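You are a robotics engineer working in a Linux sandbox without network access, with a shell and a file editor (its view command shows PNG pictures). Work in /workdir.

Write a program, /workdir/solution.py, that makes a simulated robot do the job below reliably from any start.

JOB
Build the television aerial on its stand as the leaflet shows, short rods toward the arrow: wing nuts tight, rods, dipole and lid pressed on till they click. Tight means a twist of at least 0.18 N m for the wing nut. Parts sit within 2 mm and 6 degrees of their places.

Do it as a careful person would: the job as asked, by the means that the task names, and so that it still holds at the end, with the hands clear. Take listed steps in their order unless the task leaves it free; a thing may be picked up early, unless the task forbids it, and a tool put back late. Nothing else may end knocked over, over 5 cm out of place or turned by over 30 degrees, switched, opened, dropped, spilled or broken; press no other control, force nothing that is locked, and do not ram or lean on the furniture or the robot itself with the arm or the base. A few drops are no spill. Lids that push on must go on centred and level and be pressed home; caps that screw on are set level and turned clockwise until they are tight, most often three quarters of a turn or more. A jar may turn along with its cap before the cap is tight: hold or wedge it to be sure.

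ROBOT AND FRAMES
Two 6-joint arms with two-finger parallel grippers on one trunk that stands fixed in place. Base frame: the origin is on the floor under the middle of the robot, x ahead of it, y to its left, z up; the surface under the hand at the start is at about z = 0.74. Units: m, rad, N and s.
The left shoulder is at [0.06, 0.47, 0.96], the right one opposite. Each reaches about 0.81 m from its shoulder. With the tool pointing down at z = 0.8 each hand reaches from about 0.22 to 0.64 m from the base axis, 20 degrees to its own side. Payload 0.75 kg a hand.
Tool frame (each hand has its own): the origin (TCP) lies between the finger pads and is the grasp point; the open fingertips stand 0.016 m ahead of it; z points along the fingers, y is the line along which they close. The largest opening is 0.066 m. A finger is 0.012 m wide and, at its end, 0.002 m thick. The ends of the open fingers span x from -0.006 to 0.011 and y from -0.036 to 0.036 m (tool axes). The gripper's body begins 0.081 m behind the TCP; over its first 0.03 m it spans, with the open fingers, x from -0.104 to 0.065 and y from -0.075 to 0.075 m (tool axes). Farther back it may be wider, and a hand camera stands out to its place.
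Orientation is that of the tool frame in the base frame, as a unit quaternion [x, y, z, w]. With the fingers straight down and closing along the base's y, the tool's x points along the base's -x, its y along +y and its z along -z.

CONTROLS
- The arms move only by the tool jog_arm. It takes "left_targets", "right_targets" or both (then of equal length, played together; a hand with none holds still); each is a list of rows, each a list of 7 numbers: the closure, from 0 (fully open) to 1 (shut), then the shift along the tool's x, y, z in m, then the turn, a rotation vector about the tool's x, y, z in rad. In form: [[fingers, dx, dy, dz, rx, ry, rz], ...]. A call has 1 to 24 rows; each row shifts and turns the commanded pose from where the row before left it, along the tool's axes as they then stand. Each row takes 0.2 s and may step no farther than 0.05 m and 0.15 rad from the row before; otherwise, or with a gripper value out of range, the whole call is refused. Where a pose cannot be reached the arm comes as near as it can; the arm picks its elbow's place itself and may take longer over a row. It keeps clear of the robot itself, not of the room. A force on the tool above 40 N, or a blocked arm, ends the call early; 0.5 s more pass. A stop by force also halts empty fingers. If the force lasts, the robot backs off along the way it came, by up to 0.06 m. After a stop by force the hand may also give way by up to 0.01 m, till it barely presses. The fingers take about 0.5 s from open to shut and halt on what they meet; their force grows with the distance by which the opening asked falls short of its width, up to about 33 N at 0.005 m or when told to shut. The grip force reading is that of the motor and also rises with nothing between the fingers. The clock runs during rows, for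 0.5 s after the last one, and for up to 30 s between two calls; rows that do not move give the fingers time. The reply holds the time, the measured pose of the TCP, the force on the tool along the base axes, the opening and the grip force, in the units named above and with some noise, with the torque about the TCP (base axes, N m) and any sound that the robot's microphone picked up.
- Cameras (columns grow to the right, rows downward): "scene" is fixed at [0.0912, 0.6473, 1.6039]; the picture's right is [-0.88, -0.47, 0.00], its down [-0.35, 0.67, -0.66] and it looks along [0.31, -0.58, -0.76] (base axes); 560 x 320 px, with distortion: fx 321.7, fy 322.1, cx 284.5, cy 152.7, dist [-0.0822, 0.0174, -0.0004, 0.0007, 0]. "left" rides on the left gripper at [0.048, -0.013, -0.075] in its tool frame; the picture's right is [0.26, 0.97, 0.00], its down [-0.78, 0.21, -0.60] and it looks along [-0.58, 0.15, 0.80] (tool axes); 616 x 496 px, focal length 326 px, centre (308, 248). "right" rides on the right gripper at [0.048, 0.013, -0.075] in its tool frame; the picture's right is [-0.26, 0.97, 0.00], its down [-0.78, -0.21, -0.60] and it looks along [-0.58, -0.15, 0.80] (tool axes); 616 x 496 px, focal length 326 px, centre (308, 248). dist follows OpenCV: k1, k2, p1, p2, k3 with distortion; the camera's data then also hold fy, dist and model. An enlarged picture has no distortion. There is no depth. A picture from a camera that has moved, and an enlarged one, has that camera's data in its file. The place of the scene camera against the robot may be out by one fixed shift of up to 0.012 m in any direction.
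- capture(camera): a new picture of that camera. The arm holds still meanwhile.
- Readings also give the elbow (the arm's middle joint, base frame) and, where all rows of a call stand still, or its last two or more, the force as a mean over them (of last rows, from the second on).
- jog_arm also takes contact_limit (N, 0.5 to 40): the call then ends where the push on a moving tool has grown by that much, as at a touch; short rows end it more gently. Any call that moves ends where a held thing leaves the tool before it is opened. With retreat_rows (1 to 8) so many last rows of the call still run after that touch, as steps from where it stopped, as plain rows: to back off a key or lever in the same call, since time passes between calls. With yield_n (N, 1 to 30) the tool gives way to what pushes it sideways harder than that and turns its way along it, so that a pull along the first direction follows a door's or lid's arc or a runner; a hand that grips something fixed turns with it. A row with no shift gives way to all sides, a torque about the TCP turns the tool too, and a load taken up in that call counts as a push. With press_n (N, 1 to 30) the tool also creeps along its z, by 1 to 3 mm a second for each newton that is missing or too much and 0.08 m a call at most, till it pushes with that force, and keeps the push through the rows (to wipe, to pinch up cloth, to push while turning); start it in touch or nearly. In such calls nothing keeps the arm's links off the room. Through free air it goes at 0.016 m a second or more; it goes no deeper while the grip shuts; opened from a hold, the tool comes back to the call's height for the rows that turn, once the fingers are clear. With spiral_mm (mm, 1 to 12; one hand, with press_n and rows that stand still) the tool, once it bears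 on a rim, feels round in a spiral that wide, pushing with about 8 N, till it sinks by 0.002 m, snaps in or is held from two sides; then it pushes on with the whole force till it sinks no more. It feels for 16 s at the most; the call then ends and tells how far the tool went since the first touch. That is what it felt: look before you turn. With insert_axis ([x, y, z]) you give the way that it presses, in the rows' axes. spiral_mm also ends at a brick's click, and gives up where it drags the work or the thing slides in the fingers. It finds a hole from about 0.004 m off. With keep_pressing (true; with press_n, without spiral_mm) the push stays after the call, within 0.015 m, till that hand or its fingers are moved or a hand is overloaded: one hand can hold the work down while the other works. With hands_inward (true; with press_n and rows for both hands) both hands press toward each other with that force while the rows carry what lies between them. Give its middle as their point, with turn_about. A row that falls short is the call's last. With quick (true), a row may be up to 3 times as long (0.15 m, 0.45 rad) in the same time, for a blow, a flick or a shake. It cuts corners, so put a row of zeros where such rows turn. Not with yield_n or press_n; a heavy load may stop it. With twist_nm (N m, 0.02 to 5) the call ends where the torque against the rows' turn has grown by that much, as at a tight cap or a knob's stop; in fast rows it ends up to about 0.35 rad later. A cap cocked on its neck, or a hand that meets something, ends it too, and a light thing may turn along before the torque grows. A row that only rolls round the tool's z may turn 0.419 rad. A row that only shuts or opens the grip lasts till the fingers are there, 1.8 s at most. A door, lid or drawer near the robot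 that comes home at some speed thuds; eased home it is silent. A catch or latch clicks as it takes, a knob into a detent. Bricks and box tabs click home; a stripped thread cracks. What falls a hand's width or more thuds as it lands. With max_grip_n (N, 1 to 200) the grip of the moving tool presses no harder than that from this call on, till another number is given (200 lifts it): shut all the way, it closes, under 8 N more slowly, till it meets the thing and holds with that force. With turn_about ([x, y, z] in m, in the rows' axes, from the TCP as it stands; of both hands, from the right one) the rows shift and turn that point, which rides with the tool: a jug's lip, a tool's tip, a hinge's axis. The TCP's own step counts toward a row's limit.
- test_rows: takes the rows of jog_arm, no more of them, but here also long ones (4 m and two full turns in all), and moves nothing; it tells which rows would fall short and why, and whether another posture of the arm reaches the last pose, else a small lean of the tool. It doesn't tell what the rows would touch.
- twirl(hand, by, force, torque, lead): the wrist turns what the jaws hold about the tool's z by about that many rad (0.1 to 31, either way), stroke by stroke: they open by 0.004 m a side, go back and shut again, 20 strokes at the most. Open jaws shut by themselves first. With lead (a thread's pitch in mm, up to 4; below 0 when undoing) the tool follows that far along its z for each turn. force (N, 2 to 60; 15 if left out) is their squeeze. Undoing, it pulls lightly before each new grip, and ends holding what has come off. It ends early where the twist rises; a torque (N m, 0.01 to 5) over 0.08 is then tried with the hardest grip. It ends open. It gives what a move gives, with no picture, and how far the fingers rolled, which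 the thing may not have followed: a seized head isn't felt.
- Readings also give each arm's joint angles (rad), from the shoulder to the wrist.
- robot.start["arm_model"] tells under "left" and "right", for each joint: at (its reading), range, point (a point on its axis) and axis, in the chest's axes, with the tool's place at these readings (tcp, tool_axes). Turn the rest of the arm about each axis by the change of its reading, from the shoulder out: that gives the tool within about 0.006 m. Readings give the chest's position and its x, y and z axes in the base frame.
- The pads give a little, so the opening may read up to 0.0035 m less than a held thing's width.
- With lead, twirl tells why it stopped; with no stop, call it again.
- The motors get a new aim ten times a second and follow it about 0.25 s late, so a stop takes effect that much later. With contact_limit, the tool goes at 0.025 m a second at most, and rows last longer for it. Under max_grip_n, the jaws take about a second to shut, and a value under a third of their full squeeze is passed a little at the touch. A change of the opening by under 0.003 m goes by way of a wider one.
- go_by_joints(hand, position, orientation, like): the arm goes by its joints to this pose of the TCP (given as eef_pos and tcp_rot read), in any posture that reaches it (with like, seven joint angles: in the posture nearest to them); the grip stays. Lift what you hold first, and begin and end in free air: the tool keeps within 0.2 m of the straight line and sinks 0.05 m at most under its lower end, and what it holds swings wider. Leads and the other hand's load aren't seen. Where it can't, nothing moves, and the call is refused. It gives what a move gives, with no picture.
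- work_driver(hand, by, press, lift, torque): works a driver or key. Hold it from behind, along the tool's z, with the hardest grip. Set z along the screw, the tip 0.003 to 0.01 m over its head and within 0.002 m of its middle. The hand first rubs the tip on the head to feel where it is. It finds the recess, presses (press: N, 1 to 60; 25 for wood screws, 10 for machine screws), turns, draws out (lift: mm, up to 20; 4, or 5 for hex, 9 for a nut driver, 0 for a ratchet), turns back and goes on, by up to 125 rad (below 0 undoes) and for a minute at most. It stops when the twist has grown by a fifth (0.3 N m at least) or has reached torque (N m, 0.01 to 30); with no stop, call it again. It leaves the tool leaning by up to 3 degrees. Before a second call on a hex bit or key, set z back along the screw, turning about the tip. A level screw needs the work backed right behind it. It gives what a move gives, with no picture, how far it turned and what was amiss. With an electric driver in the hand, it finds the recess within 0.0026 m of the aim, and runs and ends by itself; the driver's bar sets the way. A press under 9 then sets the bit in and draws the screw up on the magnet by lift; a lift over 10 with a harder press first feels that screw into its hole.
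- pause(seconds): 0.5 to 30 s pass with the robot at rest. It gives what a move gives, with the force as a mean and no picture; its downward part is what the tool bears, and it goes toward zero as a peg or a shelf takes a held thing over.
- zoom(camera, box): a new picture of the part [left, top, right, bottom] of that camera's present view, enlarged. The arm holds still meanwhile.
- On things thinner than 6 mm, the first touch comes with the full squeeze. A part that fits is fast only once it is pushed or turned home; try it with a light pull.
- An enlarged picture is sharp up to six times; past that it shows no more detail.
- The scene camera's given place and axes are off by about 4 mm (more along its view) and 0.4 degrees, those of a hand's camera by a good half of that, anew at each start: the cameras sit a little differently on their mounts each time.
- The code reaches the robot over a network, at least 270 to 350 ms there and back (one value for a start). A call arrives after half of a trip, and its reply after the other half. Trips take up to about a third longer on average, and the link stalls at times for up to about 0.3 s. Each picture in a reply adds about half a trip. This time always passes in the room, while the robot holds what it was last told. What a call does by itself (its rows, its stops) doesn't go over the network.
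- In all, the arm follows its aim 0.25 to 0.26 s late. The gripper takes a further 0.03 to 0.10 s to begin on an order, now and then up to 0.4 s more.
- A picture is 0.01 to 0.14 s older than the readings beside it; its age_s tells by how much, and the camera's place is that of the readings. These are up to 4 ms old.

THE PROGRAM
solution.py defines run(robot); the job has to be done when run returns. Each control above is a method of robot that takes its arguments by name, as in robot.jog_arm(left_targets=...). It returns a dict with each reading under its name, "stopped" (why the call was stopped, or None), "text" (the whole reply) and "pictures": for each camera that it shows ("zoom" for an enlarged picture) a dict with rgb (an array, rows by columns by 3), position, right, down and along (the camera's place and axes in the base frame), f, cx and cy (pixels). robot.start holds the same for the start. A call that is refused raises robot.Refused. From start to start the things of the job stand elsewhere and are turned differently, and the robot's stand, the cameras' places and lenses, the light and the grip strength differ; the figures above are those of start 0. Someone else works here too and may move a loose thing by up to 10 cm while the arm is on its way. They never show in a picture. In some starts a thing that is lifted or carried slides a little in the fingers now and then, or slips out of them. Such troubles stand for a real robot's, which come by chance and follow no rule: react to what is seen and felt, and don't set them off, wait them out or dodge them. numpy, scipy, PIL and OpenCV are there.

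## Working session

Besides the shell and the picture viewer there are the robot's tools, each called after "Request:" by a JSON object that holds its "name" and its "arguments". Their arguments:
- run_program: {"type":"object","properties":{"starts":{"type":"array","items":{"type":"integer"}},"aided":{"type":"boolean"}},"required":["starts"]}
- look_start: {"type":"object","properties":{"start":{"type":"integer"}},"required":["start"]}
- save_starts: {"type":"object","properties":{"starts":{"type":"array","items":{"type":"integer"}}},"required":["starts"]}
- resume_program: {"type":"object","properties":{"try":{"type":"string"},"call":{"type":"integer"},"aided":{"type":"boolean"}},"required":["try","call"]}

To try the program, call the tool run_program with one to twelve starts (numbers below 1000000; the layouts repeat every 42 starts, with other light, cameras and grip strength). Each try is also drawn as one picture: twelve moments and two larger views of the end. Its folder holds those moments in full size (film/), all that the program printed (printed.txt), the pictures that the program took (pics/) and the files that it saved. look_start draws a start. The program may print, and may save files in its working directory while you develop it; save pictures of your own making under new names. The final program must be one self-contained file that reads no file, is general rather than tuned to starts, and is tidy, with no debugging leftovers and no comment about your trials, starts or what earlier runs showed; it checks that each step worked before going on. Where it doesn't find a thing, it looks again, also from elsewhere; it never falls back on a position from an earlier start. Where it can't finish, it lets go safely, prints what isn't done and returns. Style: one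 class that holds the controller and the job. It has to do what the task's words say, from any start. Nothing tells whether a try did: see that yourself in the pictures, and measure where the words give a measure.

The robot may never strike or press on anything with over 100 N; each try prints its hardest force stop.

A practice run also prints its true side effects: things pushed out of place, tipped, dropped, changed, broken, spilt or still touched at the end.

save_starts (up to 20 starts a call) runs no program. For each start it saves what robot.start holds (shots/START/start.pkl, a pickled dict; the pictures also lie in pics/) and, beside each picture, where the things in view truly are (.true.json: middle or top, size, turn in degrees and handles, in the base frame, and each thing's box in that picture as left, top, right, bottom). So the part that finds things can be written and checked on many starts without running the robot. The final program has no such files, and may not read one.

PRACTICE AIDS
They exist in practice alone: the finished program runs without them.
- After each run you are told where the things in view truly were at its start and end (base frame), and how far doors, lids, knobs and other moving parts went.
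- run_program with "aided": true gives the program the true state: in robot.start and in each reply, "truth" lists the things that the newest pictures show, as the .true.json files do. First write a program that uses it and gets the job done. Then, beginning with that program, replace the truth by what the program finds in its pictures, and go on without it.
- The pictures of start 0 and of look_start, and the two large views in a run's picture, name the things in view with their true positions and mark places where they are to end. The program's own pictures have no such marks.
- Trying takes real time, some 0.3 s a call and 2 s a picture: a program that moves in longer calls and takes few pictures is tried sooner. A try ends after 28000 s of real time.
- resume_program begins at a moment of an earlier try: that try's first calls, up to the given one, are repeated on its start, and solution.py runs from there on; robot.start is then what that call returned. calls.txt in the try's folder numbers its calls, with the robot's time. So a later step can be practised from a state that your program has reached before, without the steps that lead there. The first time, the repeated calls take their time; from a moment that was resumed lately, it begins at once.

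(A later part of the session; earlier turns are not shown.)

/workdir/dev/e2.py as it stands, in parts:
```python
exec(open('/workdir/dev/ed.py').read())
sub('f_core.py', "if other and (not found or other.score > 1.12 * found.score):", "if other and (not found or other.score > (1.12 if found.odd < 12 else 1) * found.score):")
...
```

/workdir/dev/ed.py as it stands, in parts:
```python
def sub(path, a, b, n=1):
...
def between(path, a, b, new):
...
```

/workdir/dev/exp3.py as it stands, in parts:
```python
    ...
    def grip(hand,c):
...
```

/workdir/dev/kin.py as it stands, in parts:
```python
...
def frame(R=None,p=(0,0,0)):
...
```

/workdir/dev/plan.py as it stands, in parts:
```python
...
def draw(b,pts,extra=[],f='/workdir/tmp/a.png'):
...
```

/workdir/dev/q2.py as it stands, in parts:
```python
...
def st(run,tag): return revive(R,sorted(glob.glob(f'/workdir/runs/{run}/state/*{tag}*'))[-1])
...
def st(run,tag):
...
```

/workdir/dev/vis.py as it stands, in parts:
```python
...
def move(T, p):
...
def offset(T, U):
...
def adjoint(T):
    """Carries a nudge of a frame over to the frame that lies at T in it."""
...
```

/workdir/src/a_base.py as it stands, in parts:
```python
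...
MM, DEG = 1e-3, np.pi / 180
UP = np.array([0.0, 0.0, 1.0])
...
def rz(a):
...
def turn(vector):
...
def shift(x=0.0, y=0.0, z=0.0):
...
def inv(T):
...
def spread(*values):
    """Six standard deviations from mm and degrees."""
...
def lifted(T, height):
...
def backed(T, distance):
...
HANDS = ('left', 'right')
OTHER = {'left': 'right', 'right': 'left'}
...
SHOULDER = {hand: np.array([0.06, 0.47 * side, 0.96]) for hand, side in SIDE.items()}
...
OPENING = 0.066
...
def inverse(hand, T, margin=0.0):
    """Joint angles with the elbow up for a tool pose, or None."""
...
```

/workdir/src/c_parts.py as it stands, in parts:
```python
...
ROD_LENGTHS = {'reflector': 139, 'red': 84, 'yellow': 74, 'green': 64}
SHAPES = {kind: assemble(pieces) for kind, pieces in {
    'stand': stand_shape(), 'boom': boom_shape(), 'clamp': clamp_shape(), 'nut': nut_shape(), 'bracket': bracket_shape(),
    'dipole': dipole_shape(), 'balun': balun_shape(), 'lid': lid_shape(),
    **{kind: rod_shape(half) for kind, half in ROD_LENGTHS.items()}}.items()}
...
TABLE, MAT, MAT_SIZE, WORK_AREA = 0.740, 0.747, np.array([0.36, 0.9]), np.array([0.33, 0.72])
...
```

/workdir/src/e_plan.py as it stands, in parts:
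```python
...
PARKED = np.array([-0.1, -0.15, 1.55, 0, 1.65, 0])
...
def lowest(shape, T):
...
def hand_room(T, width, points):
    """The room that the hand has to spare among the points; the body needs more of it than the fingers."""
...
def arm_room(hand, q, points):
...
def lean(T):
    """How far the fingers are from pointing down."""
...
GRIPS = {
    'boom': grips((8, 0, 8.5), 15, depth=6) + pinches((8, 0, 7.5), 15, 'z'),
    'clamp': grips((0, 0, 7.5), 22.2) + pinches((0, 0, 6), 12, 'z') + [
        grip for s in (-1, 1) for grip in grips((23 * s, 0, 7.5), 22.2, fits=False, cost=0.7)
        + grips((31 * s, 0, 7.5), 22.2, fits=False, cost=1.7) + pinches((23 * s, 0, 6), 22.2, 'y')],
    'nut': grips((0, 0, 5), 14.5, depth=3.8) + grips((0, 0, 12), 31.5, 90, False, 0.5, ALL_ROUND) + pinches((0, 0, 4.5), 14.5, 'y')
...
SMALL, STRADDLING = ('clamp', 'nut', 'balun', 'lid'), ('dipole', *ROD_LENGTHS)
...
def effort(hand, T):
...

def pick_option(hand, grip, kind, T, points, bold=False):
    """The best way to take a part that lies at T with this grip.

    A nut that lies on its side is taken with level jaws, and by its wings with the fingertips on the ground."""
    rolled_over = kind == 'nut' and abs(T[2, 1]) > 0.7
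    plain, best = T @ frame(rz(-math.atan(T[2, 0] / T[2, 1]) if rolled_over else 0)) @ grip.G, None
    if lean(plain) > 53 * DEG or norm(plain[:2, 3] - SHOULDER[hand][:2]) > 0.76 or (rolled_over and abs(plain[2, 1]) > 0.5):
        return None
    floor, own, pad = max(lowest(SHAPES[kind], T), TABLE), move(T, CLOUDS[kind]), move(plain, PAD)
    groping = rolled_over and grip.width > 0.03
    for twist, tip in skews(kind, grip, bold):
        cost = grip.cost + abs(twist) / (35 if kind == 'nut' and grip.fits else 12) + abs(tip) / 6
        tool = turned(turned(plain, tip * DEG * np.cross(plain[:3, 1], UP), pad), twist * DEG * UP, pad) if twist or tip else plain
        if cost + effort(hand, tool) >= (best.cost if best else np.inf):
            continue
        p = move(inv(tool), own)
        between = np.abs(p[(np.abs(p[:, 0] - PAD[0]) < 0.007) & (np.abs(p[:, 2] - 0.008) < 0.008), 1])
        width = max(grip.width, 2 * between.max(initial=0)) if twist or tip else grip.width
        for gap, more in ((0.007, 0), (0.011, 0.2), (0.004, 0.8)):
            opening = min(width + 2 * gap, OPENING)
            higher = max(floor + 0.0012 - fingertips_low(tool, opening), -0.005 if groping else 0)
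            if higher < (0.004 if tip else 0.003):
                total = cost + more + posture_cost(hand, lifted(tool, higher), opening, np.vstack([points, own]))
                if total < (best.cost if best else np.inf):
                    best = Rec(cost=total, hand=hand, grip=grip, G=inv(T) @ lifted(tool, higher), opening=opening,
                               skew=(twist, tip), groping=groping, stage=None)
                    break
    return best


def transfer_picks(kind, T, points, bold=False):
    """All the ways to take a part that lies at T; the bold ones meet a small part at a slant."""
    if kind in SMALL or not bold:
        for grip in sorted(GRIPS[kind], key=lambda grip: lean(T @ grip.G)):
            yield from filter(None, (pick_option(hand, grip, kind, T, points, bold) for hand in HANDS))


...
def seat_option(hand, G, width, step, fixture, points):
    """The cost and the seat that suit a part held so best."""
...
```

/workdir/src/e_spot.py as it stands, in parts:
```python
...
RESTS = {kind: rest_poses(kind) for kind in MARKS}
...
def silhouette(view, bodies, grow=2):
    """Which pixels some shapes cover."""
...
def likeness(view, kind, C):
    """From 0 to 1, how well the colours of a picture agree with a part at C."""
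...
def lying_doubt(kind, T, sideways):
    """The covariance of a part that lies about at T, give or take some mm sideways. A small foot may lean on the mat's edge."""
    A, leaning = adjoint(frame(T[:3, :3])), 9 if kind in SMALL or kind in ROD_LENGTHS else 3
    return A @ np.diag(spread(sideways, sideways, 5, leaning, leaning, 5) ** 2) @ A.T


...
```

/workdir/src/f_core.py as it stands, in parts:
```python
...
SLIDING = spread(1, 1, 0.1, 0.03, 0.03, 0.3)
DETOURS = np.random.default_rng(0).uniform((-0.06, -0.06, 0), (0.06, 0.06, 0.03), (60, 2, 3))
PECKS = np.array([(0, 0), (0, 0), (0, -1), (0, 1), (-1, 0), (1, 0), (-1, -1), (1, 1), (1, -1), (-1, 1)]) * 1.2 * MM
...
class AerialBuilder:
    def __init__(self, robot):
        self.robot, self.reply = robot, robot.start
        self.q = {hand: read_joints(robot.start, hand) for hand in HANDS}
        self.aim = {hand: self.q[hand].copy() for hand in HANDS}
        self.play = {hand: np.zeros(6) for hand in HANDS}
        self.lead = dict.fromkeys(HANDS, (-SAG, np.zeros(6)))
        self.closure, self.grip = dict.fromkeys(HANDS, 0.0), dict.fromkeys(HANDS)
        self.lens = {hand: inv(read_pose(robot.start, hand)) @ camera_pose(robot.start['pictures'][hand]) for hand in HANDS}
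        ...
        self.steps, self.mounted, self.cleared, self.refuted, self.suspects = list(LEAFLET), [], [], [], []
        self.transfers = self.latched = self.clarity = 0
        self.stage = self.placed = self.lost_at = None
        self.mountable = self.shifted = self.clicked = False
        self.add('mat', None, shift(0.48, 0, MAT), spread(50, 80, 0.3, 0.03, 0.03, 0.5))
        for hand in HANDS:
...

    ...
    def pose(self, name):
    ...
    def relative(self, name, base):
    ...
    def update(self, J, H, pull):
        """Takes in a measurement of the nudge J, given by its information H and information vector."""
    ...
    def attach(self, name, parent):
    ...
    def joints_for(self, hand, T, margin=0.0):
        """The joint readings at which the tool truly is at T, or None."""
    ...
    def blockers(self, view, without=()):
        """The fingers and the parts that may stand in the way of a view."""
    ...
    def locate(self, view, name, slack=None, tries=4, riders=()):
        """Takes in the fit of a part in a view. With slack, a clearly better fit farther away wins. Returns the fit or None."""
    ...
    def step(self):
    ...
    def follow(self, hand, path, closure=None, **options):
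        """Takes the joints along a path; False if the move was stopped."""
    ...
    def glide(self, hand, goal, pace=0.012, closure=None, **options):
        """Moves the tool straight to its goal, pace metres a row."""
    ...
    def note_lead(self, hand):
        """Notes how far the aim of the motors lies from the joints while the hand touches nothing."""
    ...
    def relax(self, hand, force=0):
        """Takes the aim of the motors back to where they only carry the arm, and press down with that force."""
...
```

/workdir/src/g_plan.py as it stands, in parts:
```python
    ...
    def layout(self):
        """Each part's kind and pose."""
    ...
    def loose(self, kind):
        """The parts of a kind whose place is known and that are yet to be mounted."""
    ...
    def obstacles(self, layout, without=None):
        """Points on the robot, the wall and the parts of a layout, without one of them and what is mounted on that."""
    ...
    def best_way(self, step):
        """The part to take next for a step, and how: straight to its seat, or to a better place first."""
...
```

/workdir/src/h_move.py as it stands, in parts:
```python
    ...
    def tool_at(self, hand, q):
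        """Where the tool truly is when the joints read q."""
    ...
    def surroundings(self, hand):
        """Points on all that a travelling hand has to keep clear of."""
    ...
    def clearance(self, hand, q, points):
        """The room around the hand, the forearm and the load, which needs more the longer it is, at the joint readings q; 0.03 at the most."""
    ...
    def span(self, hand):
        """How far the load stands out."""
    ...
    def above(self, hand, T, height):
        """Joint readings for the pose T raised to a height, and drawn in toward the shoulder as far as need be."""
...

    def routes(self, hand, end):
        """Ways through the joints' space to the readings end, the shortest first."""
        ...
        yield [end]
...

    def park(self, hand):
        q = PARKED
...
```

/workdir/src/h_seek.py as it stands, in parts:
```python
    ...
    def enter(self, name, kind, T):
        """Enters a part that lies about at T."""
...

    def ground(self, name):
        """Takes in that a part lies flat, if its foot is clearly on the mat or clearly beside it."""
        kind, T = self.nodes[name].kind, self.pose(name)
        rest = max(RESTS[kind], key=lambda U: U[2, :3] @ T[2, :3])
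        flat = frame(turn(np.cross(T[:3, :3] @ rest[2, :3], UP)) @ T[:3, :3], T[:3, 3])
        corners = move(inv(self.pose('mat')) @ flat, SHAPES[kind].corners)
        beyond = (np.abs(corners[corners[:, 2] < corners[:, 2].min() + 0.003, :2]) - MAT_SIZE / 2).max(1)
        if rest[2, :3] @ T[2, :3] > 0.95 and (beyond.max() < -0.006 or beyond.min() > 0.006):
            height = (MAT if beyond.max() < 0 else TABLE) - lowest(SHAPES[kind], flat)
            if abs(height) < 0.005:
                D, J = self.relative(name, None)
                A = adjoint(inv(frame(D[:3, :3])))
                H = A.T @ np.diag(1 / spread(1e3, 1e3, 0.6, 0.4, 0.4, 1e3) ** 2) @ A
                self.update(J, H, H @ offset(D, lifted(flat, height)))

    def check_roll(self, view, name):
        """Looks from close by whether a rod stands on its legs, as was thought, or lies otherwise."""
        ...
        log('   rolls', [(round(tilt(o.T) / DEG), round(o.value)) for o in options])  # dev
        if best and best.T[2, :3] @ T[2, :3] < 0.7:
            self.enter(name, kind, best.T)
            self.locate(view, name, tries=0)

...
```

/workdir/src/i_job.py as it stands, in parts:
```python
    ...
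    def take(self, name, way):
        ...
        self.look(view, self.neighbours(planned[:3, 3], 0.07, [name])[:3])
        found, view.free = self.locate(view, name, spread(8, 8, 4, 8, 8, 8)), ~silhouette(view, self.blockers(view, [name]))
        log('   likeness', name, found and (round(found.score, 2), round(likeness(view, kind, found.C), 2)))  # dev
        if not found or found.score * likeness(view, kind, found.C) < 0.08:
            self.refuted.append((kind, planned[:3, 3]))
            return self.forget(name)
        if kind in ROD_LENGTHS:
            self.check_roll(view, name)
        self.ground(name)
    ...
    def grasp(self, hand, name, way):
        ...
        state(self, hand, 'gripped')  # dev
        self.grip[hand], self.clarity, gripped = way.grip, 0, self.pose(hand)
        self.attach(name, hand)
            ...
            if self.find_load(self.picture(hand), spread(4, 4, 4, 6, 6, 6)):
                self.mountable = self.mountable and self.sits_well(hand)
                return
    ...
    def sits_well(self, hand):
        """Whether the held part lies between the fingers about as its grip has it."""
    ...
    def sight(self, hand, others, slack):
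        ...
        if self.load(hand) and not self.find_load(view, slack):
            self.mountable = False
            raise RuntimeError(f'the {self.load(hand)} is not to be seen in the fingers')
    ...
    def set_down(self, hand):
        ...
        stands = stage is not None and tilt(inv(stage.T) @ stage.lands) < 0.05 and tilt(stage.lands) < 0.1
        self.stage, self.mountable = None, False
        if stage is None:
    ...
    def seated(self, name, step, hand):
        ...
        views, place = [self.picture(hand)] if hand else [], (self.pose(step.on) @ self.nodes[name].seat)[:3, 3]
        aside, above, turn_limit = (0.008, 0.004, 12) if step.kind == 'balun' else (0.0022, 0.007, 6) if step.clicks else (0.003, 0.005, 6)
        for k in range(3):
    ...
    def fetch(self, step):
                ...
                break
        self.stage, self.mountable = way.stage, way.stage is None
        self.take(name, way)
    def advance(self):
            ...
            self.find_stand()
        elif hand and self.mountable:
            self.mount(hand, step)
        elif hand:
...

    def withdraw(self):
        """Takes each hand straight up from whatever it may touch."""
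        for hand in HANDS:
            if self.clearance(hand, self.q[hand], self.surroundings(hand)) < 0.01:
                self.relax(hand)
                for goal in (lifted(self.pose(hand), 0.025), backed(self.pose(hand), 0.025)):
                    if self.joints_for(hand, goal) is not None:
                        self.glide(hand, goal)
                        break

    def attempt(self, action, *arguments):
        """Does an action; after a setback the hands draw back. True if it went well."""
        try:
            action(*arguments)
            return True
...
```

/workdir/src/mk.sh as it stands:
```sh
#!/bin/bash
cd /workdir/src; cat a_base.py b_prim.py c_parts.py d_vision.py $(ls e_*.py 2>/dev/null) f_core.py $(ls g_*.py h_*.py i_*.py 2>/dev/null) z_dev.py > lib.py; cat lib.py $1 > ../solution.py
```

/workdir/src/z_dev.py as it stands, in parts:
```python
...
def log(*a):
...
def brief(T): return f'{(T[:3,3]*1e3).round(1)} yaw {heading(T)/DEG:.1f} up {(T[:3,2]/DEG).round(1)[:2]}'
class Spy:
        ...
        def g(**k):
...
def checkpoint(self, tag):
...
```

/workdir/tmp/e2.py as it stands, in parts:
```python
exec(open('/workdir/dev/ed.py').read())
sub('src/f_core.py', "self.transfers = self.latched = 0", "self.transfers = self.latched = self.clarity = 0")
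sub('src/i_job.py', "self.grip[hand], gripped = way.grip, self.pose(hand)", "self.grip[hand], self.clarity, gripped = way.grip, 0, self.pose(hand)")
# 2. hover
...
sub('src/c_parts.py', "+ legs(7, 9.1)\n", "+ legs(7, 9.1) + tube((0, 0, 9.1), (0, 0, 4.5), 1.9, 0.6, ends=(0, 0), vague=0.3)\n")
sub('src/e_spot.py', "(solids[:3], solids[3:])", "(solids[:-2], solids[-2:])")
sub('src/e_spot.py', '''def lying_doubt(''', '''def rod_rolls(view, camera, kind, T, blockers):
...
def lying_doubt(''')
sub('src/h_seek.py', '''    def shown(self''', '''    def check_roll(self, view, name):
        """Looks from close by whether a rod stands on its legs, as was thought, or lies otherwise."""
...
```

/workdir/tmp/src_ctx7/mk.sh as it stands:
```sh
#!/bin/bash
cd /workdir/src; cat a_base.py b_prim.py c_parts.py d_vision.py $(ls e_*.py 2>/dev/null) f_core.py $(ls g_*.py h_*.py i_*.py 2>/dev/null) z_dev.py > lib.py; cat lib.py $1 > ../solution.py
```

```bash
cd /workdir && cat > tmp/e1.py <<'EOF'
exec(open('/workdir/dev/ed.py').read())
# 1
sub('src/e_spot.py', '''    A, leaning = adjoint(frame(T[:3, :3])), 9 if kind in SMALL or kind in ROD_LENGTHS else 3
    return A @ np.diag(spread(sideways, sideways, 5, leaning, leaning, 5) ** 2) @ A.T''',
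'''    A, leaning = adjoint(frame(rz(math.atan2(T[0, 1], T[1, 1])) @ T[:3, :3])), 9 if kind in SMALL or kind in ROD_LENGTHS else 3
    sloping = 320 / ROD_LENGTHS[kind] if kind in ROD_LENGTHS else leaning
    return A @ np.diag(spread(sideways, sideways, 5, sloping, leaning, 5) ** 2) @ A.T''')
between('src/h_seek.py', '    def ground(self, name):', '    def check_roll(', '''    def ground(self, name):
        """Takes in that a part lies flat, if its foot is clearly on the mat or clearly beside it, or if it seems to be sunk."""
        kind, T = self.nodes[name].kind, self.pose(name)
        up = max((U[2, :3] * [s, s, 1] for U in RESTS[kind] for s in ((1,) if kind == 'bracket' else (1, -1))), key=T[2, :3].dot)
        flat = frame(turn(np.cross(T[:3, :3] @ up, UP)) @ T[:3, :3], T[:3, 3])
        corners = move(inv(self.pose('mat')) @ flat, SHAPES[kind].corners)
        beyond = (np.abs(corners[corners[:, 2] < corners[:, 2].min() + 0.003, :2]) - MAT_SIZE / 2).max(1)
        height = (MAT if beyond.mean() < 0 else TABLE) - lowest(SHAPES[kind], flat)
        plain = up @ T[2, :3] > 0.95 and abs(height) < 0.005 and (beyond.max() < -0.006 or beyond.min() > 0.006)
        if plain or lowest(SHAPES[kind], T) < TABLE - 0.005:
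            D, J = self.relative(name, None)
            A = adjoint(inv(frame(D[:3, :3])))
            H = A.T @ np.diag(1 / (spread(1e3, 1e3, 0.6, 0.4, 0.4, 1e3) * (1 if plain else 4)) ** 2) @ A
            self.update(J, H, H @ offset(D, lifted(flat, height)))

''')
# 5
sub('src/h_seek.py', '''        if best and best.T[2, :3] @ T[2, :3] < 0.7:
            self.enter''', '''        if best and best.T[2, :3] @ T[2, :3] < 0.7:
            self.wavered += 1
            self.enter''')
sub('src/i_job.py', '''        found, view.free = self.locate(view, name, spread(8, 8, 4, 8, 8, 8)), ~silhouette(view, self.blockers(view, [name]))
''', '''        rod, view.free = kind in ROD_LENGTHS, ~silhouette(view, self.blockers(view, [name]))
        found = self.locate(view, name, spread(8, 8, 4, 3, 8, 3) if rod else spread(8, 8, 4, 8, 8, 8))
''')
sub('src/i_job.py', '''        if not found or found.score * likeness(view, kind, found.C) < 0.08:''', '''        if not found or found.score * max(likeness(view, kind, found.C), 0.18 * rod) < 0.08:''')
sub('src/i_job.py', '''        if kind in ROD_LENGTHS:
            self.check_roll(view, name)''', '''        if rod and self.wavered < 2:
            self.check_roll(view, name)''')
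sub('src/i_job.py', '''        self.grip[hand], self.clarity, gripped = way.grip, 0, self.pose(hand)''', '''        self.grip[hand], self.clarity, self.wavered, gripped = way.grip, 0, 0, self.pose(hand)''')
sub('src/f_core.py', 'self.transfers = self.latched = self.clarity = 0', 'self.transfers = self.latched = self.clarity = self.wavered = self.chances = 0')
# 4
sub('src/f_core.py', 'self.mountable = self.shifted = self.clicked = False', 'self.shifted = self.clicked = False')
sub('src/i_job.py', 'self.mountable = self.mountable and self.sits_well(hand)', 'self.chances = self.chances if self.sits_well(hand) else 0')
sub('src/i_job.py', 'self.stage, self.mountable = None, False', 'self.stage, self.chances = None, 0')
sub('src/i_job.py', 'self.stage, self.mountable = way.stage, way.stage is None', 'self.stage, self.chances = way.stage, 0 if way.stage else 3')
sub('src/i_job.py', 'self.mountable = False', 'self.chances = 0', 2)
sub('src/i_job.py', '''        elif hand and self.mountable:
            self.mount''', '''        elif hand and self.chances:
            self.chances -= 1
            self.mount''')
# 3
between('src/i_job.py', '    def withdraw(self):', '    def attempt(', '''    def withdraw(self):
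        """Takes each hand away from whatever it may touch: straight up, or else back along the fingers."""
        for hand in HANDS:
            points = self.surroundings(hand)
            room = self.clearance(hand, self.q[hand], points)
            if room < 0.01:
                self.relax(hand)
                for goal in (lifted(self.pose(hand), 0.025), backed(self.pose(hand), 0.025)):
                    q = self.joints_for(hand, goal)
                    if q is not None and self.clearance(hand, q, points) > min(room - 0.0005, 0.005):
                        self.glide(hand, goal)
                        break

''')
# 2
between('src/h_move.py', '    def routes(self, hand, end):', '    def park(', '''    def lay_path(self, hand, stops, points, least):
        """The path through some joint readings and the room that it has to spare; None if that is no more than least."""
        path, gone, last, spare = [], [0.0], stops[0], 0.0
        for stop in stops[1:]:
            turns = np.abs(stop - last)
            sweep = turns @ [0.5, 0.55, 0.4, 0.1, 0.2, 0.03] + self.span(hand) * (turns[0] + turns[3:].sum())
            count = int(np.ceil(max(sweep / 0.045, turns[3:].sum() / 0.22 + turns[:3].sum() / 0.15) - 0.05))
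            shares = np.linspace(0, 1, count + 1)[0 if path and count else 1:]
            path += [last + (stop - last) * share for share in shares]
            gone += [gone[-1] + sweep * share for share in shares]
            last = stop if count else last
        ends = [self.clearance(hand, q, points) - 0.002 for q in (stops[0], stops[-1])]
        for q, s in zip(path, gone[1:]):
            need = min(0.025, ends[0] + 0.12 * s, ends[1] + 0.12 * (gone[-1] - s))
            spare = min(spare, (self.clearance(hand, q, points) - need) / (0.6 * abs(need) + 0.003))
            if spare <= least:
                return None
        return Rec(spare=spare, path=path or stops[-1:], stops=stops)

    def best_route(self, hand, routes, points):
        """The first of some routes that has room to spare, or else the best."""
        best = Rec(spare=-np.inf, stops=[])
        for tried, stops in enumerate(routes):
            best = self.lay_path(hand, [q for q in stops if q is not None], points, best.spare) or best
            best.tried = tried  # dev
            if best.spare >= (0 if tried < 25 else -0.5):
                break
        return best

    def way_up(self, hand, q, height, points):
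        """The two stops by which the hand best gets from the readings q up to a height, if it has to go sideways first."""
        asides = [shift(*aside) @ self.tool_at(hand, q) for aside in SIDESTEPS]
        routes = ([q, self.joints_for(hand, T), self.above(hand, T, height)] for T in asides)
        return self.best_route(hand, (stops for stops in routes if all(stop is not None for stop in stops)), points).stops[1:]

    def routes(self, hand, end, points):
        """Ways through the joints' space from the present readings to end, the shortest first."""
        start, S, E = self.q[hand], self.pose(hand), self.tool_at(hand, end)
        yield [start, end]
        for height in (0.85, 0.9, 0.95, 1.0, 1.06):
            for out, back in ((0, 0), (0.05, 0), (0, 0.05), (0.05, 0.05)):
                first, last = backed(S, out), backed(E, back)
                yield [start, self.joints_for(hand, first), self.above(hand, first, height),
                       self.above(hand, last, height), self.joints_for(hand, last), end]
            near = [self.above(hand, frame(T[:3, :3], SHOULDER[hand] + (T[:3, 3] - SHOULDER[hand]) * [0.8, 0.8, 1]), height) for T in (S, E)]
            yield [start, self.above(hand, S, height), *near, self.above(hand, E, height), end]
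        for height in (0.92, 0.98, 1.04):
            yield [start, *self.way_up(hand, start, height, points), *self.way_up(hand, end, height, points)[::-1], end]

    def travel(self, hand, end, width=None):
        """Takes the hand through free air to the joint readings end, by a route with room to spare."""
        if end is None:
            raise RuntimeError('the place is out of reach')
        if width is not None:
            self.closure[hand] = 1 - width / OPENING
        points = self.surroundings(hand)
        best = self.best_route(hand, self.routes(hand, end, points), points)
        log('travel', hand, len(best.path), 'spare', round(best.spare, 1), best.tried)  # dev
        if best.spare < -1:
            self.checkpoint('stuck'); self.end = end  # dev
            raise RuntimeError('no free way for the hand')
        if not self.follow(hand, best.path, quick=True):
            raise RuntimeError('the hand was stopped on its way')
        self.note_lead(hand)

''')
sub('src/f_core.py', '''DETOURS = np.random.default_rng(0).uniform((-0.06, -0.06, 0), (0.06, 0.06, 0.03), (60, 2, 3))''',
'''SIDESTEPS = [far * rz(k * np.pi / 6) @ [1, 0, rise] for far in (0.03, 0.06, 0.1, 0.15) for rise in (0.6, 0.13) for k in range(12)]''')
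EOF
python3 tmp/e1.py; cat dev/ed.py; cat src/z_dev.py | head -80; cat src/t12.py; cat dev/plan.py; grep -n mountable src/[a-i]_*.py src/z_dev.py src/t12.py
```

```text
def sub(path, a, b, n=1):
    path='/workdir/src/'+path if '/' not in path else path
    s=open(path).read(); assert s.count(a)==n, (path, a, s.count(a)); open(path,'w').write(s.replace(a,b))
def between(path, a, b, new):
    path='/workdir/src/'+path if '/' not in path else path
    s=open(path).read(); i=s.index(a); j=s.index(b,i) if b else len(s); open(path,'w').write(s[:i]+new+s[j:])

# ================= development only
import pickle, os, json, time, sys, traceback
np.set_printoptions(precision=2, suppress=True, linewidth=200)
KINDS = {'aerial stand': 'stand', 'aerial boom': 'boom', 'boom clamp': 'clamp', 'reflector bracket': 'bracket', 'balun board': 'balun', 'wing nut': 'nut',
         'folded dipole': 'dipole', 'dipole lid': 'lid', 'reflector rod': 'reflector', 'long director rod': 'red', 'medium director rod': 'yellow', 'short director rod': 'green'}
def log(*a):
    with open('log.txt', 'a') as f: print(f'[{Spy.count}]', *a, file=f)
def mm(x): return (np.array(x) / [MM, MM, MM, DEG, DEG, DEG]).round(1)
def brief(T): return f'{(T[:3,3]*1e3).round(1)} yaw {heading(T)/DEG:.1f} up {(T[:3,2]/DEG).round(1)[:2]}'
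class Spy:
    count = 0; limit = 1e9
    def __init__(s, robot): s.r = robot; s.start = robot.start; s.Refused = robot.Refused
    def __getattr__(s, name):
        f = getattr(s.r, name)
        def g(**k):
            r = f(**k); Spy.count += 1
            if r.get('time_s', 0) > Spy.limit: raise SystemExit('time limit')
            extra = [l for l in r['text'].split('\n') if not l.startswith(('time_s', 'left_', 'right_', 'chest', 'truth', 'left joints', 'right joints', 'stops so far'))] if name not in ('capture', 'zoom') else [l for l in r['text'].split('\n') if 'heard' in l]
            if r.get('stopped') or extra: log('   reply', name, r.get('stopped'), [e for e in extra if e])
            with open('trace.txt', 'a') as t: print(Spy.count, name, {a: (len(v) if 'targets' in a else v) for a, v in k.items() if a not in ('like', 'position', 'orientation')}, r.get('time_s'), *[r.get(h + x) for h in HANDS if h in str(k) for x in ('_eef_pos', '_joint angles', '_force', '_ft_torque', '_gripper_width')], file=t)
            if 'truth' in r: Spy.truth = r['truth']
            return r
        return g
def overlay(view, items):
    im = ((view.rgb[..., ::-1] / 255.) ** 0.7 * 255).astype(np.uint8).copy() if not hasattr(view, 'im') else view.im
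    for shape, C, bl, col in items:
        s = samples(view, shape, C, bl, 500)
        if len(s.p):
            for x, y in np.rint(image_edges(view, C, s)[0]).astype(int): im[y, x] = col
    view.im = im
    return im
def trace_fit(self, view, name, found, good, wide, shape):
    if not hasattr(view, 'n'):
        view.n = Spy.count; os.makedirs('fit', exist_ok=True)
    if good or not name.startswith('nut'):
        C = found.C if found else inv(self.pose(view.camera)) @ self.pose(name.strip('+'))
        cv2.imwrite(f'fit/{view.n:04d}.jpg', overlay(view, [(shape, C, self.blockers(view, self.mounted if '+' in name else [name]), ((255, 0, 255) if wide else (255, 255, 0) if '+' in name else (0, 255, 255)) if good else (0, 0, 255))]), [1, 93])
    log('  wide' if wide else '  fit', name, 'none' if not found else f'{"ok" if good else "BAD"} score {found.score:.2f} odd {found.odd:.1f} share {found.share:.2f} away {mm(found.away)}')
AerialBuilder.trace_fit = trace_fit
def checkpoint(self, tag):
    os.makedirs('state', exist_ok=True)
    d = {k: v for k, v in vars(self).items() if k != 'robot'}; d['_start'] = self.robot.start; d['_count'] = Spy.count
    pickle.dump(d, open(f'state/{Spy.count:04d}_{tag}.pkl', 'wb')); log('CHECKPOINT', tag, 't', self.reply['time_s'], 'cpu', round(time.process_time()), 'wall', time.strftime('%H:%M:%S'))
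AerialBuilder.checkpoint = checkpoint
def revive(robot, path):
    d = pickle.load(open(path, 'rb')); b = AerialBuilder.__new__(AerialBuilder)
    spy = Spy(robot); spy.start = d.pop('_start'); Spy.count = d.pop('_count'); vars(b).update(d); b.robot = spy
    return b
def begin(robot):
    if robot.start.get('time_s', 1) > 0 or 'left_eef_pos' not in robot.start:
        paths = open('/workdir/src/resume.txt').read().strip().split('\n')
        gap = lambda p: abs(pickle.load(open(p, 'rb'))['reply']['time_s'] - robot.start.get('time_s', 0))
        return revive(robot, min(paths, key=gap))
    return AerialBuilder(Spy(robot))
def true_pose(t):
    kind = KINDS[t['name']]; c = SHAPES[kind].corners; mid = (c.min(0) + c.max(0)) / 2
    if kind == 'balun': mid[2] = 0.01
    return kind, frame(rz(t['yaw'] * DEG), t['centre']) @ shift(*-mid)
def from_truth(self, things):
    n = {}
    for t in things:
        kind, T = true_pose(t); n[kind] = n.get(kind, 0) + 1
        self.add(f'{kind} {n[kind]}' if kind in ('nut', *ROD_LENGTHS) else kind, None, T, spread(1, 1, 0.5, 0.2, 0.2, 0.6), kind=kind)
def show_truth(self, hand, *kinds, above=0.):
    if 'truth' not in self.robot.start: return
    r = self.robot.capture(camera='scene')
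    for t in ([] if 'truth' not in r else r['truth']['things'] if isinstance(r['truth'], dict) else r['truth']):
        if KINDS.get(t['name']) in kinds and t['centre'][2] > above: log('   TRUTH', {k: v for k, v in t.items() if k not in ('box', 'size')})

def state(b, hand, tag=''):
    r = b.reply
    log(tag, 'F', r[hand + '_force'], 'M', r[hand + '_ft_torque'], 'w', r[hand + '_gripper_width'], r[hand + '_gripper_force'], 'lag', ((b.q[hand] - b.aim[hand]) * 1e3).round(0), 'tool', (b.pose(hand)[:3, 3] * 1e3).round(1))

def dump_views(self, views):
    pickle.dump(dict(shots=[dict(rgb=v.rgb, f=v.f, c=v.c, hand=v.hand, q=v.q, width=v.width, close=v.close, truth=[]) for v in views], start=self.robot.start), open('survey.pkl', 'wb'))
AerialBuilder.dump_views = dump_views
def run(robot):
    b = begin(robot); Spy.limit = LIMIT
    try:
        if not b.layout():
            b.attempt(b.prepare); log('LAYOUT', b.lacking(), *[f'\n    {n} {brief(T)}' for n, (k, T) in b.layout().items()]); b.checkpoint('survey')
        while len(b.mounted) < min(len(b.steps), UPTO):
            step = b.steps[len(b.mounted)]
            if not b.complete():
                log('GAVE UP', step.kind); print('GAVE UP', step.kind); b.placed = None
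                if step.kind == 'boom': break
                for hand in HANDS: any(b.attempt(b.retire, hand) for _ in range(2))
                b.steps = b.steps[:len(b.mounted)] + [s for s in b.steps[len(b.mounted) + 1:] if s.on != step.kind]
        for hand in HANDS: b.attempt(b.retire, hand)
        print('mounted', len(b.mounted), 't', b.reply['time_s'])
    except BaseException:
        log(traceback.format_exc()); print(traceback.format_exc()[-100:], len(b.mounted))
LIMIT, UPTO, PATIENCE = 3800, 99, 5
exec(open('/workdir/dev/q2.py').read())
def draw(b,pts,extra=[],f='/workdir/tmp/a.png'):
    im=np.full((600,1400,3),255,np.uint8)
    P=lambda p:(int(700-p[1]*1000),int(770-p[0]*1000))
    c=move(b.pose('mat'),np.array([(x,y,0) for x,y in ((-.18,-.45),(.18,-.45),(.18,.45),(-.18,.45))]))
    cv2.polylines(im,[np.array([P(p) for p in c])],True,(255,0,0))
    for p in pts: cv2.circle(im,P(p),1,(0,0,0) if p[2]<0.8 else (0,160,0))
    for p in extra: cv2.circle(im,P(p),2,(0,0,255))
    cv2.imwrite(f,im)
```

```bash
cd /workdir && grep -h -A1 "PLACED balun" runs/03[3-8]_start*/log.txt | grep -v "^--" | cut -c1-150 | head -70
```

```text
[903] PLACED balun True [-0.1 -0.1 -1.4 -0.1  2.8 -0.4] False
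[904]    TRUTH {'name': 'balun board', 'centre': [0.517, 0.149, 0.861], 'yaw': 89.0, 'tilt': 6, 'foot_top_z': [0.85, 0.873]}
[547] PLACED balun True [ 1.2  0.9  1.5 -1.1  0.1 -0.5] False
[548]    TRUTH {'name': 'balun board', 'centre': [0.447, -0.099, 0.87], 'yaw': 92.0, 'tilt': 0, 'foot_top_z': [0.86, 0.88]}
[764] PLACED balun True [-0.2  5.4  7.3 10.4 -6.8  1.4] False
[765]    TRUTH {'name': 'balun board', 'centre': [0.512, 0.108, 0.87], 'yaw': -99.0, 'tilt': 0, 'foot_top_z': [0.86, 0.88]}
[804] PLACED balun True [ 0.2  0.6 -0.  -0.4  0.   0.7] False
[805]    TRUTH {'name': 'balun board', 'centre': [0.512, 0.108, 0.87], 'yaw': -99.0, 'tilt': 0, 'foot_top_z': [0.86, 0.88]}
[645] PLACED balun True [-0.6  0.3  2.   1.1 -0.1 -2.3] False
[646]    TRUTH {'name': 'balun board', 'centre': [0.461, 0.25, 0.87], 'yaw': -89.0, 'tilt': 0, 'foot_top_z': [0.86, 0.88]}
[560] PLACED balun True [ 1.8  0.  -3.7  1.1  1.1 -1. ] False
[561]    TRUTH {'name': 'balun board', 'centre': [0.507, 0.2, 0.87], 'yaw': -90.0, 'tilt': 0, 'foot_top_z': [0.86, 0.88]}
[839] PLACED balun True [ 0.  -0.2 -1.6 -1.1 -3.7  0.6] False
[840]    TRUTH {'name': 'balun board', 'centre': [0.445, 0.257, 0.87], 'yaw': 94.0, 'tilt': 0, 'foot_top_z': [0.86, 0.88]}
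[599] PLACED balun True [ 1.4  0.6 -4.8  1.5  1.4 -0.8] False
[600]    TRUTH {'name': 'balun board', 'centre': [0.459, 0.145, 0.87], 'yaw': 90.0, 'tilt': 0, 'foot_top_z': [0.86, 0.88]}
[962] PLACED balun True [ 5.1 -3.  -0.4  0.3 -1.   0.4] True 0
[963]    TRUTH {'name': 'balun board', 'centre': [0.494, 0.13, 0.876], 'yaw': -88.0, 'tilt': 0, 'foot_top_z': [0.866, 0.886]}
[1043] PLACED balun True [ 0.3 -0.3  1.3 -0.6 -2.4  0.2] False 0
[1044]    TRUTH {'name': 'balun board', 'centre': [0.498, 0.133, 0.87], 'yaw': -88.0, 'tilt': 0, 'foot_top_z': [0.86, 0.88]}
[613] PLACED balun True [ 5.4 -1.6 -5.9 -2.8 -5.9 -1.2] False 0
[614]    TRUTH {'name': 'balun board', 'centre': [0.448, -0.1, 0.87], 'yaw': -87.0, 'tilt': 0, 'foot_top_z': [0.86, 0.88]}
[641] PLACED balun True [-4.2  2.1 -9.1  3.6 -0.  -2.9] False 0
[642]    TRUTH {'name': 'balun board', 'centre': [0.449, -0.1, 0.87], 'yaw': -87.0, 'tilt': 0, 'foot_top_z': [0.86, 0.88]}
[698] PLACED balun True [-1.7  0.  -0.5  0.3 -2.2 -0.5] True 0
[699]    TRUTH {'name': 'balun board', 'centre': [0.448, -0.101, 0.87], 'yaw': -88.0, 'tilt': 0, 'foot_top_z': [0.86, 0.88]}
[936] PLACED balun True [-1.8 -0.6 -3.8  0.7 -1.1 -0.4] False 0
[937]    TRUTH {'name': 'balun board', 'centre': [0.488, 0.089, 0.87], 'yaw': -89.0, 'tilt': 0, 'foot_top_z': [0.86, 0.88]}
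[741] PLACED balun True [ 0.3  0.1  1.6 -0.1  2.1 -0.5] False 0
[742]    TRUTH {'name': 'balun board', 'centre': [0.501, 0.12, 0.87], 'yaw': -97.0, 'tilt': 0, 'foot_top_z': [0.86, 0.88]}
[609] PLACED balun True [-1.2 -0.1 -0.7  2.3  3.   0.4] False 0
[610]    TRUTH {'name': 'balun board', 'centre': [0.464, 0.248, 0.87], 'yaw': 90.0, 'tilt': 0, 'foot_top_z': [0.86, 0.88]}
[553] PLACED balun True [-0.1 -0.2 -4.9 -0.4 -5.2  0.5] False 0
[554]    TRUTH {'name': 'balun board', 'centre': [0.51, 0.2, 0.87], 'yaw': 91.0, 'tilt': 0, 'foot_top_z': [0.86, 0.88]}
[833] PLACED balun True [ 0.8 -0.6  1.8 -0.3 -3.3 -0.3] False 0
[834]    TRUTH {'name': 'balun board', 'centre': [0.462, 0.251, 0.87], 'yaw': 89.0, 'tilt': 0, 'foot_top_z': [0.86, 0.88]}
[821] PLACED balun True [ 5.7  1.9 -1.2  3.5 -7.5  1.3] False 0
[822]    TRUTH {'name': 'balun board', 'centre': [0.462, 0.146, 0.87], 'yaw': 90.0, 'tilt': 0, 'foot_top_z': [0.86, 0.88]}
[884] PLACED balun True [ 0.2 -0.4  1.2  3.3  1.5  1.7] False 0
[885]    TRUTH {'name': 'balun board', 'centre': [0.462, 0.146, 0.87], 'yaw': 90.0, 'tilt': 0, 'foot_top_z': [0.86, 0.88]}
[779] PLACED balun True [ 0.5  0.4 -4.6  1.3  1.6  0.3] False 0
[780]    TRUTH {'name': 'balun board', 'centre': [0.514, 0.209, 0.87], 'yaw': -92.0, 'tilt': 0, 'foot_top_z': [0.86, 0.88]}
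[573] PLACED balun True [ 2.7  1.4 -8.   3.8 -0.8  0.9] False 0
[574]    TRUTH {'name': 'balun board', 'centre': [0.461, 0.147, 0.87], 'yaw': 90.0, 'tilt': 0, 'foot_top_z': [0.86, 0.88]}
[625] PLACED balun True [-2.8 -1.2 -5.  -0.6 -3.5 -0.5] True 0
[626]    TRUTH {'name': 'balun board', 'centre': [0.461, 0.147, 0.87], 'yaw': -90.0, 'tilt': 0, 'foot_top_z': [0.86, 0.88]}
[695] PLACED balun True [-0.2 -0.2  0.7 -0.1 -3.1 -0.3] True 0
[696]    TRUTH {'name': 'balun board', 'centre': [0.461, 0.147, 0.87], 'yaw': -90.0, 'tilt': 0, 'foot_top_z': [0.86, 0.88]}
[1320] PLACED balun True [ -0.5  -0.1 -10.6  -0.4  -1.3   0.1] False 0
[1321]    TRUTH {'name': 'balun board', 'centre': [0.497, 0.085, 0.87], 'yaw': 92.0, 'tilt': 0, 'foot_top_z': [0.86, 0.88]}
[1360] PLACED balun True [-0.8 -0.2  5.9  1.3 -2.   0.1] False 0
[1361]    TRUTH {'name': 'balun board', 'centre': [0.512, 0.145, 0.87], 'yaw': 90.0, 'tilt': 0, 'foot_top_z': [0.86, 0.88]}
[560] PLACED balun True [ 2.2  1.5  0.2  0.9 -2.1  0.8] False 0
[561]    TRUTH {'name': 'balun board', 'centre': [0.448, -0.101, 0.87], 'yaw': 92.0, 'tilt': 0, 'foot_top_z': [0.86, 0.88]}
[616] PLACED balun True [ 1.2  0.2  1.4  0.2  2.  -0.3] False 0
[617]    TRUTH {'name': 'balun board', 'centre': [0.505, 0.119, 0.87], 'yaw': 81.0, 'tilt': 0, 'foot_top_z': [0.86, 0.88]}
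[784] PLACED balun True [ 0.8 -2.2  0.9 -4.5  1.2  1.1] True 0
[785]    TRUTH {'name': 'balun board', 'centre': [0.464, 0.249, 0.873], 'yaw': 87.0, 'tilt': 10, 'foot_top_z': [0.86, 0.886]}
[665] PLACED balun True [ 1.5  0.4 -5.6  1.7  0.7 -0.2] False 0
[666]    TRUTH {'name': 'balun board', 'centre': [0.458, 0.23, 0.87], 'yaw': -91.0, 'tilt': 0, 'foot_top_z': [0.86, 0.88]}
[638] PLACED balun True [-0.3 -0.4 -2.9 -0.5 -1.9 -0.5] False 0
[639]    TRUTH {'name': 'balun board', 'centre': [0.524, 0.266, 0.87], 'yaw': 89.0, 'tilt': 0, 'foot_top_z': [0.86, 0.88]}
[1797] PLACED balun True [ 0.5 -0.4 -4.2  1.1 -2.7  0.1] False 0
[1798]    TRUTH {'name': 'balun board', 'centre': [0.533, 0.139, 0.87], 'yaw': 89.0, 'tilt': 0, 'foot_top_z': [0.86, 0.88]}
[747] PLACED balun True [ 0.8 -0.  -5.2 -2.1  1.9 -1.6] False 0
[748]    TRUTH {'name': 'balun board', 'centre': [0.509, 0.21, 0.87], 'yaw': 89.0, 'tilt': 0, 'foot_top_z': [0.86, 0.88]}
[650] PLACED balun True [-0.1 -0.1  0.   1.5  3.8  0.4] False 0
[651]    TRUTH {'name': 'balun board', 'centre': [0.46, 0.147, 0.87], 'yaw': 89.0, 'tilt': 0, 'foot_top_z': [0.86, 0.88]}
```

```bash
cd /workdir && python3 - <<'EOF'
exec(open('/workdir/dev/ed.py').read())
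sub('src/i_job.py', '(0.008, 0.004, 12) if step.kind', '(0.008, 0.01, 12) if step.kind')
sub('src/h_move.py', "self.checkpoint('stuck'); self.end = end  # dev", "self.end = hand, end; self.checkpoint('stuck')  # dev")
EOF
./src/mk.sh t12.py; cat dev/q2.py; grep -n -B14 -m1 "no free way" runs/038_start15/log.txt | cut -c1-220; ls runs/038_start15/state | tail -20; grep -n -B14 -m1 "no free way" runs/038_start21/log.txt | cut -c1-220; ls runs/038_start21/state | tail -32 | tr '\n' ' '
```

```text
exec(open('/workdir/dev/q1.py').read().split("if __name__")[0])
def st(run,tag): return revive(R,sorted(glob.glob(f'/workdir/runs/{run}/state/*{tag}*'))[-1])
_st=st
def st(run,tag):
    b=_st(run,tag)
    for k,v in dict(lead=dict.fromkeys(HANDS,(-SAG,np.zeros(6))),refuted=[],suspects=[],latched=0).items():
        if not hasattr(b,k): setattr(b,k,v)
    b.steps=[Rec(**{**vars(next(l for l in LEAFLET if l.kind==s.kind)),**vars(s)}) for s in b.steps]
    return b
1193-[619] travel right 33 spare 0.0 6 [30. -8.]
1194-[622]   fit lid ok score 0.68 odd 1.9 share 1.00 away [ 1.1  0.6  1.3  0.5 -0.5  0.3]
1195-[622]   wide lid ok score 0.69 odd 0.1 share 1.00 away [ 1.1  0.6  1.3  0.6 -0.6  0.3]
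1196-[622]    likeness lid (0.68, 1.0)
1197-[622] take lid right change [ 0.4  0.1  0.   0.2 -0.   0.2] opening 0.058 lean 40 False
1198-[624]   fit lid ok score 0.75 odd 2.3 share 1.00 away [ 0.7 -0.5 -0.4 -0.5  0.3 -0.3]
1199-[624]   wide lid ok score 0.79 odd 0.3 share 1.00 away [ 0.5 -0.6 -0.3 -1.6  0.8 -0.5]
1200-[625]    settle [-1.1  0.3 -1.1] [-0.1  0.2  0.1]
1201-[626]    grasp error [ 0.1  0.6  0.2 -0.1  0.4 -0.1]
1202-[627] gripped F [3.3, 0.6, 1.0] M [-0.02, -0.03, -0.01] w 0.043 32.8 lag [  1.  33. -15.   3.  -0.  -9.] tool [ 453.3 -271.7  768.8]
1203-[629]   wide lid ok score 0.75 odd 0.1 share 1.00 away [-0.1 -0.2  0.7 -1.   0.1 -0.2]
1204-[629]   fit lid ok score 0.75 odd 0.6 share 1.00 away [-0.1 -0.2  0.7 -1.   0.1 -0.2]
1205-[629]   wide lid ok score 0.75 odd 0.1 share 1.00 away [-0.1 -0.2  0.7 -1.   0.1 -0.2]
1206-[629] travel right 54 spare -1.4 85 [ 7. 22.]
1207:[629] SETBACK RuntimeError('no free way for the hand') 
0305_set nut 2.pkl
0351_done nut 2.pkl
0370_hover bracket.pkl
0384_set bracket.pkl
0386_done bracket.pkl
0403_hover nut 1.pkl
0428_set nut 1.pkl
0473_done nut 1.pkl
0492_hover dipole.pkl
0507_set dipole.pkl
0520_done dipole.pkl
0560_hover balun.pkl
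0615_set balun.pkl
0617_done balun.pkl
0704_hover reflector 2.pkl
0719_set reflector 2.pkl
0721_done reflector 2.pkl
0742_hover reflector 1.pkl
0754_set reflector 1.pkl
0756_done reflector 1.pkl
1718-[912]   fit reflector 3 ok score 0.27 odd 2.5 share 1.00 away [ 2.2 -0.6 -1.  -0.7  0.6  0.1]
1719-[912]   wide reflector 3 ok score 0.30 odd 2.3 share 1.00 away [ 2.7  7.  -2.2 -7.   2.2 -5. ]
1720-[912]    likeness reflector 3 (0.3, 0.73)
1721-[912]    rolls [(177, 180), (89, 151), (2, 121), (90, 98)]
1722-[912] take reflector 3 left change [ 2.7  6.9 -2.2 -7.   2.2 -5. ] opening 0.024 lean 46 False
1723-[914]   fit reflector 3 ok score 0.35 odd 10.9 share 0.95 away [ 3.8 -4.3 -5.2  0.6  0.5 -0.9]
1724-[914]   wide reflector 3 ok score 0.38 odd 4.1 share 0.98 away [ 1.   4.2 -0.4 -5.6  1.4 -4.6]
1725-[915]    settle [-0.4 -0.8  1.1] [-0.4 -0.1 -0. ]
1726-[916]    grasp error [ 0.   0.8 -0.7 -1.1 -0.8 -0.2]
1727-[917] gripped F [1.8, 0.8, 5.9] M [-0.02, -0.04, -0.09] w 0.0085 32.6 lag [  1. -14.  -5.  20.  11.  -9.] tool [495.  419.8 769. ]
1728-[919]   wide reflector 3 ok score 0.46 odd 2.0 share 0.66 away [ 2.8 -3.7 -1.4 -4.5 -2.8 -3.8]
1729-[919]   fit reflector 3 ok score 0.45 odd 5.9 share 0.66 away [ 2.2 -2.3 -0.8 -4.6 -1.6 -3.9]
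1730-[919]   wide reflector 3 ok score 0.46 odd 2.0 share 0.66 away [ 2.8 -3.7 -1.4 -4.5 -2.8 -3.8]
1731-[919] travel left 75 spare -1.1 85 [ 8. 15.]
1732:[919] SETBACK RuntimeError('no free way for the hand') 
0639_done balun.pkl 0676_hover lid.pkl 0689_set lid.pkl 0704_done lid.pkl 0723_hover reflector 2.pkl 0795_hover reflector 2.pkl 0809_set reflector 2.pkl 0811_done reflector 2.pkl 0830_hover reflector 1.pkl 0840_set reflector 1.pkl 0842_done reflector 1.pkl 1053_hover red 1.pkl 1067_set red 1.pkl 1082_done red 1.pkl 1095_done reflector 1.pkl 1110_done reflector 2.pkl 1124_done dipole.pkl 1166_hover red 2.pkl 1181_set red 2.pkl 1183_done red 2.pkl 1210_hover yellow 2.pkl 1225_set yellow 2.pkl 1227_done yellow 2.pkl 1245_hover yellow 1.pkl 1256_set yellow 1.pkl 1258_done yellow 1.pkl 1293_hover green 2.pkl 1307_set green 2.pkl 1321_done green 2.pkl 1337_hover green 1.pkl 1350_set green 1.pkl 1352_done green 1.pkl 
```

```bash
cd /workdir && sed -i 's/latched=0).items/latched=0,wavered=0,chances=0).items/' dev/q2.py && cat > dev/tr1.py <<'EOF'
exec(open('/workdir/dev/plan.py').read())
for run,tag in (('038_start15','done balun'),('038_start21','0842_done')):
    b=st(run,tag); step=b.step()
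    for n in b.loose(step.kind): print(n, brief(b.pose(n))); b.ground(n); print('  ->', brief(b.pose(n)))
    name,way=b.best_way(step); hand=way.hand
    b.q[OTHER[hand]]=PARKED.copy()
    b.q[hand]=b.joints_for(hand, b.pose(name)@way.G); b.attach(name,hand); b.closure[hand]=1; b.reply[hand+'_gripper_width']=way.grip.width
    b.q[hand]=b.joints_for(hand, lifted(b.pose(hand),0.008))
    pts=b.surroundings(hand)
    if way.stage: goal=lifted(way.stage.T,0.015)@way.G
    else:
        c,seat=seat_option(hand,way.G,way.grip.width,step,b.pose(step.on),b.obstacles(b.layout(),name)); goal=lifted(b.pose(step.on)@seat,step.first+0.025)@way.G
    end=b.joints_for(hand,goal); t=time.time()
    best=b.best_route(hand,b.routes(hand,end,pts),pts)
    print(run,name,hand,bool(way.stage),best.spare,best.tried,len(best.path),time.time()-t)
    for q in best.stops: print('   ',(b.tool_at(hand,q)[:3,3]*1e3).round(), round(b.clearance(hand,q,pts)*1e3,1))
EOF
cd tmp && python3 ../dev/tr1.py
```

```text
lid [ 443.6 -272.2  747.3] yaw -89.5 up [-0.2  0.2]
  -> [ 443.6 -272.2  747.2] yaw -89.5 up [-0.1  0.2]
038_start15 lid right True -0.7376520543422045 28 46 1.5089118480682373
    [ 454. -272.  776.] 8.6
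    [ 454. -372.  836.] 30.0
    [ 454. -372.  920.] 30.0
    [297.  10. 920.] 30.0
    [297.  10. 801.] 30.0
    [297. -20. 783.] 21.8
reflector 3 [490.2 493.2 726.5] yaw 92.2 up [-13.1  -7. ]
  -> [491.2 493.  729.9] yaw 91.7 up [-11.6  -4.5]
038_start21 reflector 3 left False 0.0 13 40 0.2763807773590088
    [488. 491. 768.] -13.6
    [488. 491. 768.] -13.6
    [488. 491. 950.] 30.0
    [ 529.  320. 1037.] 30.0
    [ 529.  320. 1037.] 30.0
    [529. 320. 987.] 17.2
```

```bash
cd /workdir && python3 - <<'EOF'
exec(open('/workdir/dev/ed.py').read())
between('src/h_seek.py', "        plain = up @ T[2, :3] > 0.95", "    def check_roll(", '''        if lowest(SHAPES[kind], T) < TABLE - 0.007:
            self.enter(name, kind, lifted(flat, height))
        elif up @ T[2, :3] > 0.95 and abs(height) < 0.005 and (beyond.max() < -0.006 or beyond.min() > 0.006):
            D, J = self.relative(name, None)
            A = adjoint(inv(frame(D[:3, :3])))
            H = A.T @ np.diag(1 / spread(1e3, 1e3, 0.6, 0.4, 0.4, 1e3) ** 2) @ A
            self.update(J, H, H @ offset(D, lifted(flat, height)))

''')
EOF
./src/mk.sh t12.py; cat > dev/tr2.py <<'EOF'
exec(open('/workdir/dev/plan.py').read())
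b=st('038_start8','survey'); T=b.pose('balun'); print(brief(T), brief(b.pose('stand')), brief(b.pose('mat')))
pts=b.obstacles(b.layout(),'balun'); draw(b,b.obstacles(b.layout()))
import inspect
src=open('/workdir/src/e_plan.py').read(); i=src.index('def pick_option'); j=src.index('def transfer_picks')
for lim in (53,60,66,72):
    exec(src[i:j].replace('53 * DEG',f'{lim} * DEG'))
    for bold in (False,True):
        o=sorted(transfer_picks('balun',T,pts,bold),key=lambda o:o.cost)
        print(lim,bold,len(o),[(x.hand,round(x.cost,1),round(lean(T@x.G)/DEG),x.skew) for x in o[:4]])
for hand in HANDS:
    ok=[(round(lean(T@g.G)/DEG),round(g.width*1e3),round(effort(hand,T@g.G),1),round(hand_room(T@g.G,g.width+.01,pts)*1e3,1), round(arm_room(hand,inverse(hand,T@g.G),pts)*1e3)) for g in GRIPS['balun'] if effort(hand,T@g.G)<np.inf]
    print(hand,ok)
EOF
cd tmp && python3 ../dev/tr2.py
```

```text
[596.6  28.3 748.9] yaw -114.9 up [-0.7 -1. ] [514.1  67.8 747.2] yaw -89.7 up [0.1 0. ] [479.2  64.1 747.1] yaw 0.5 up [-0.  0.]
53 False 0 []
53 True 0 []
60 False 0 []
60 True 0 []
66 False 0 []
66 True 0 []
72 False 0 []
72 True 0 []
left [(32, 16, np.float64(3.8), -8.6, 191), (40, 16, np.float64(2.0), -13.8, 42), (48, 16, np.float64(2.6), -16.8, 37), (48, 16, np.float64(2.6), -17.0, 37), (40, 16, np.float64(1.8), -15.5, 40), (32, 16, np.float64(3.0), -12.1, 190), (60, 16, np.float64(4.0), -17.4, 39), (60, 16, np.float64(4.0), -20.0, 39), (60, 28, np.float64(4.0), -17.3, 35), (60, 28, np.float64(4.0), -25.2, 36)]
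right []
```

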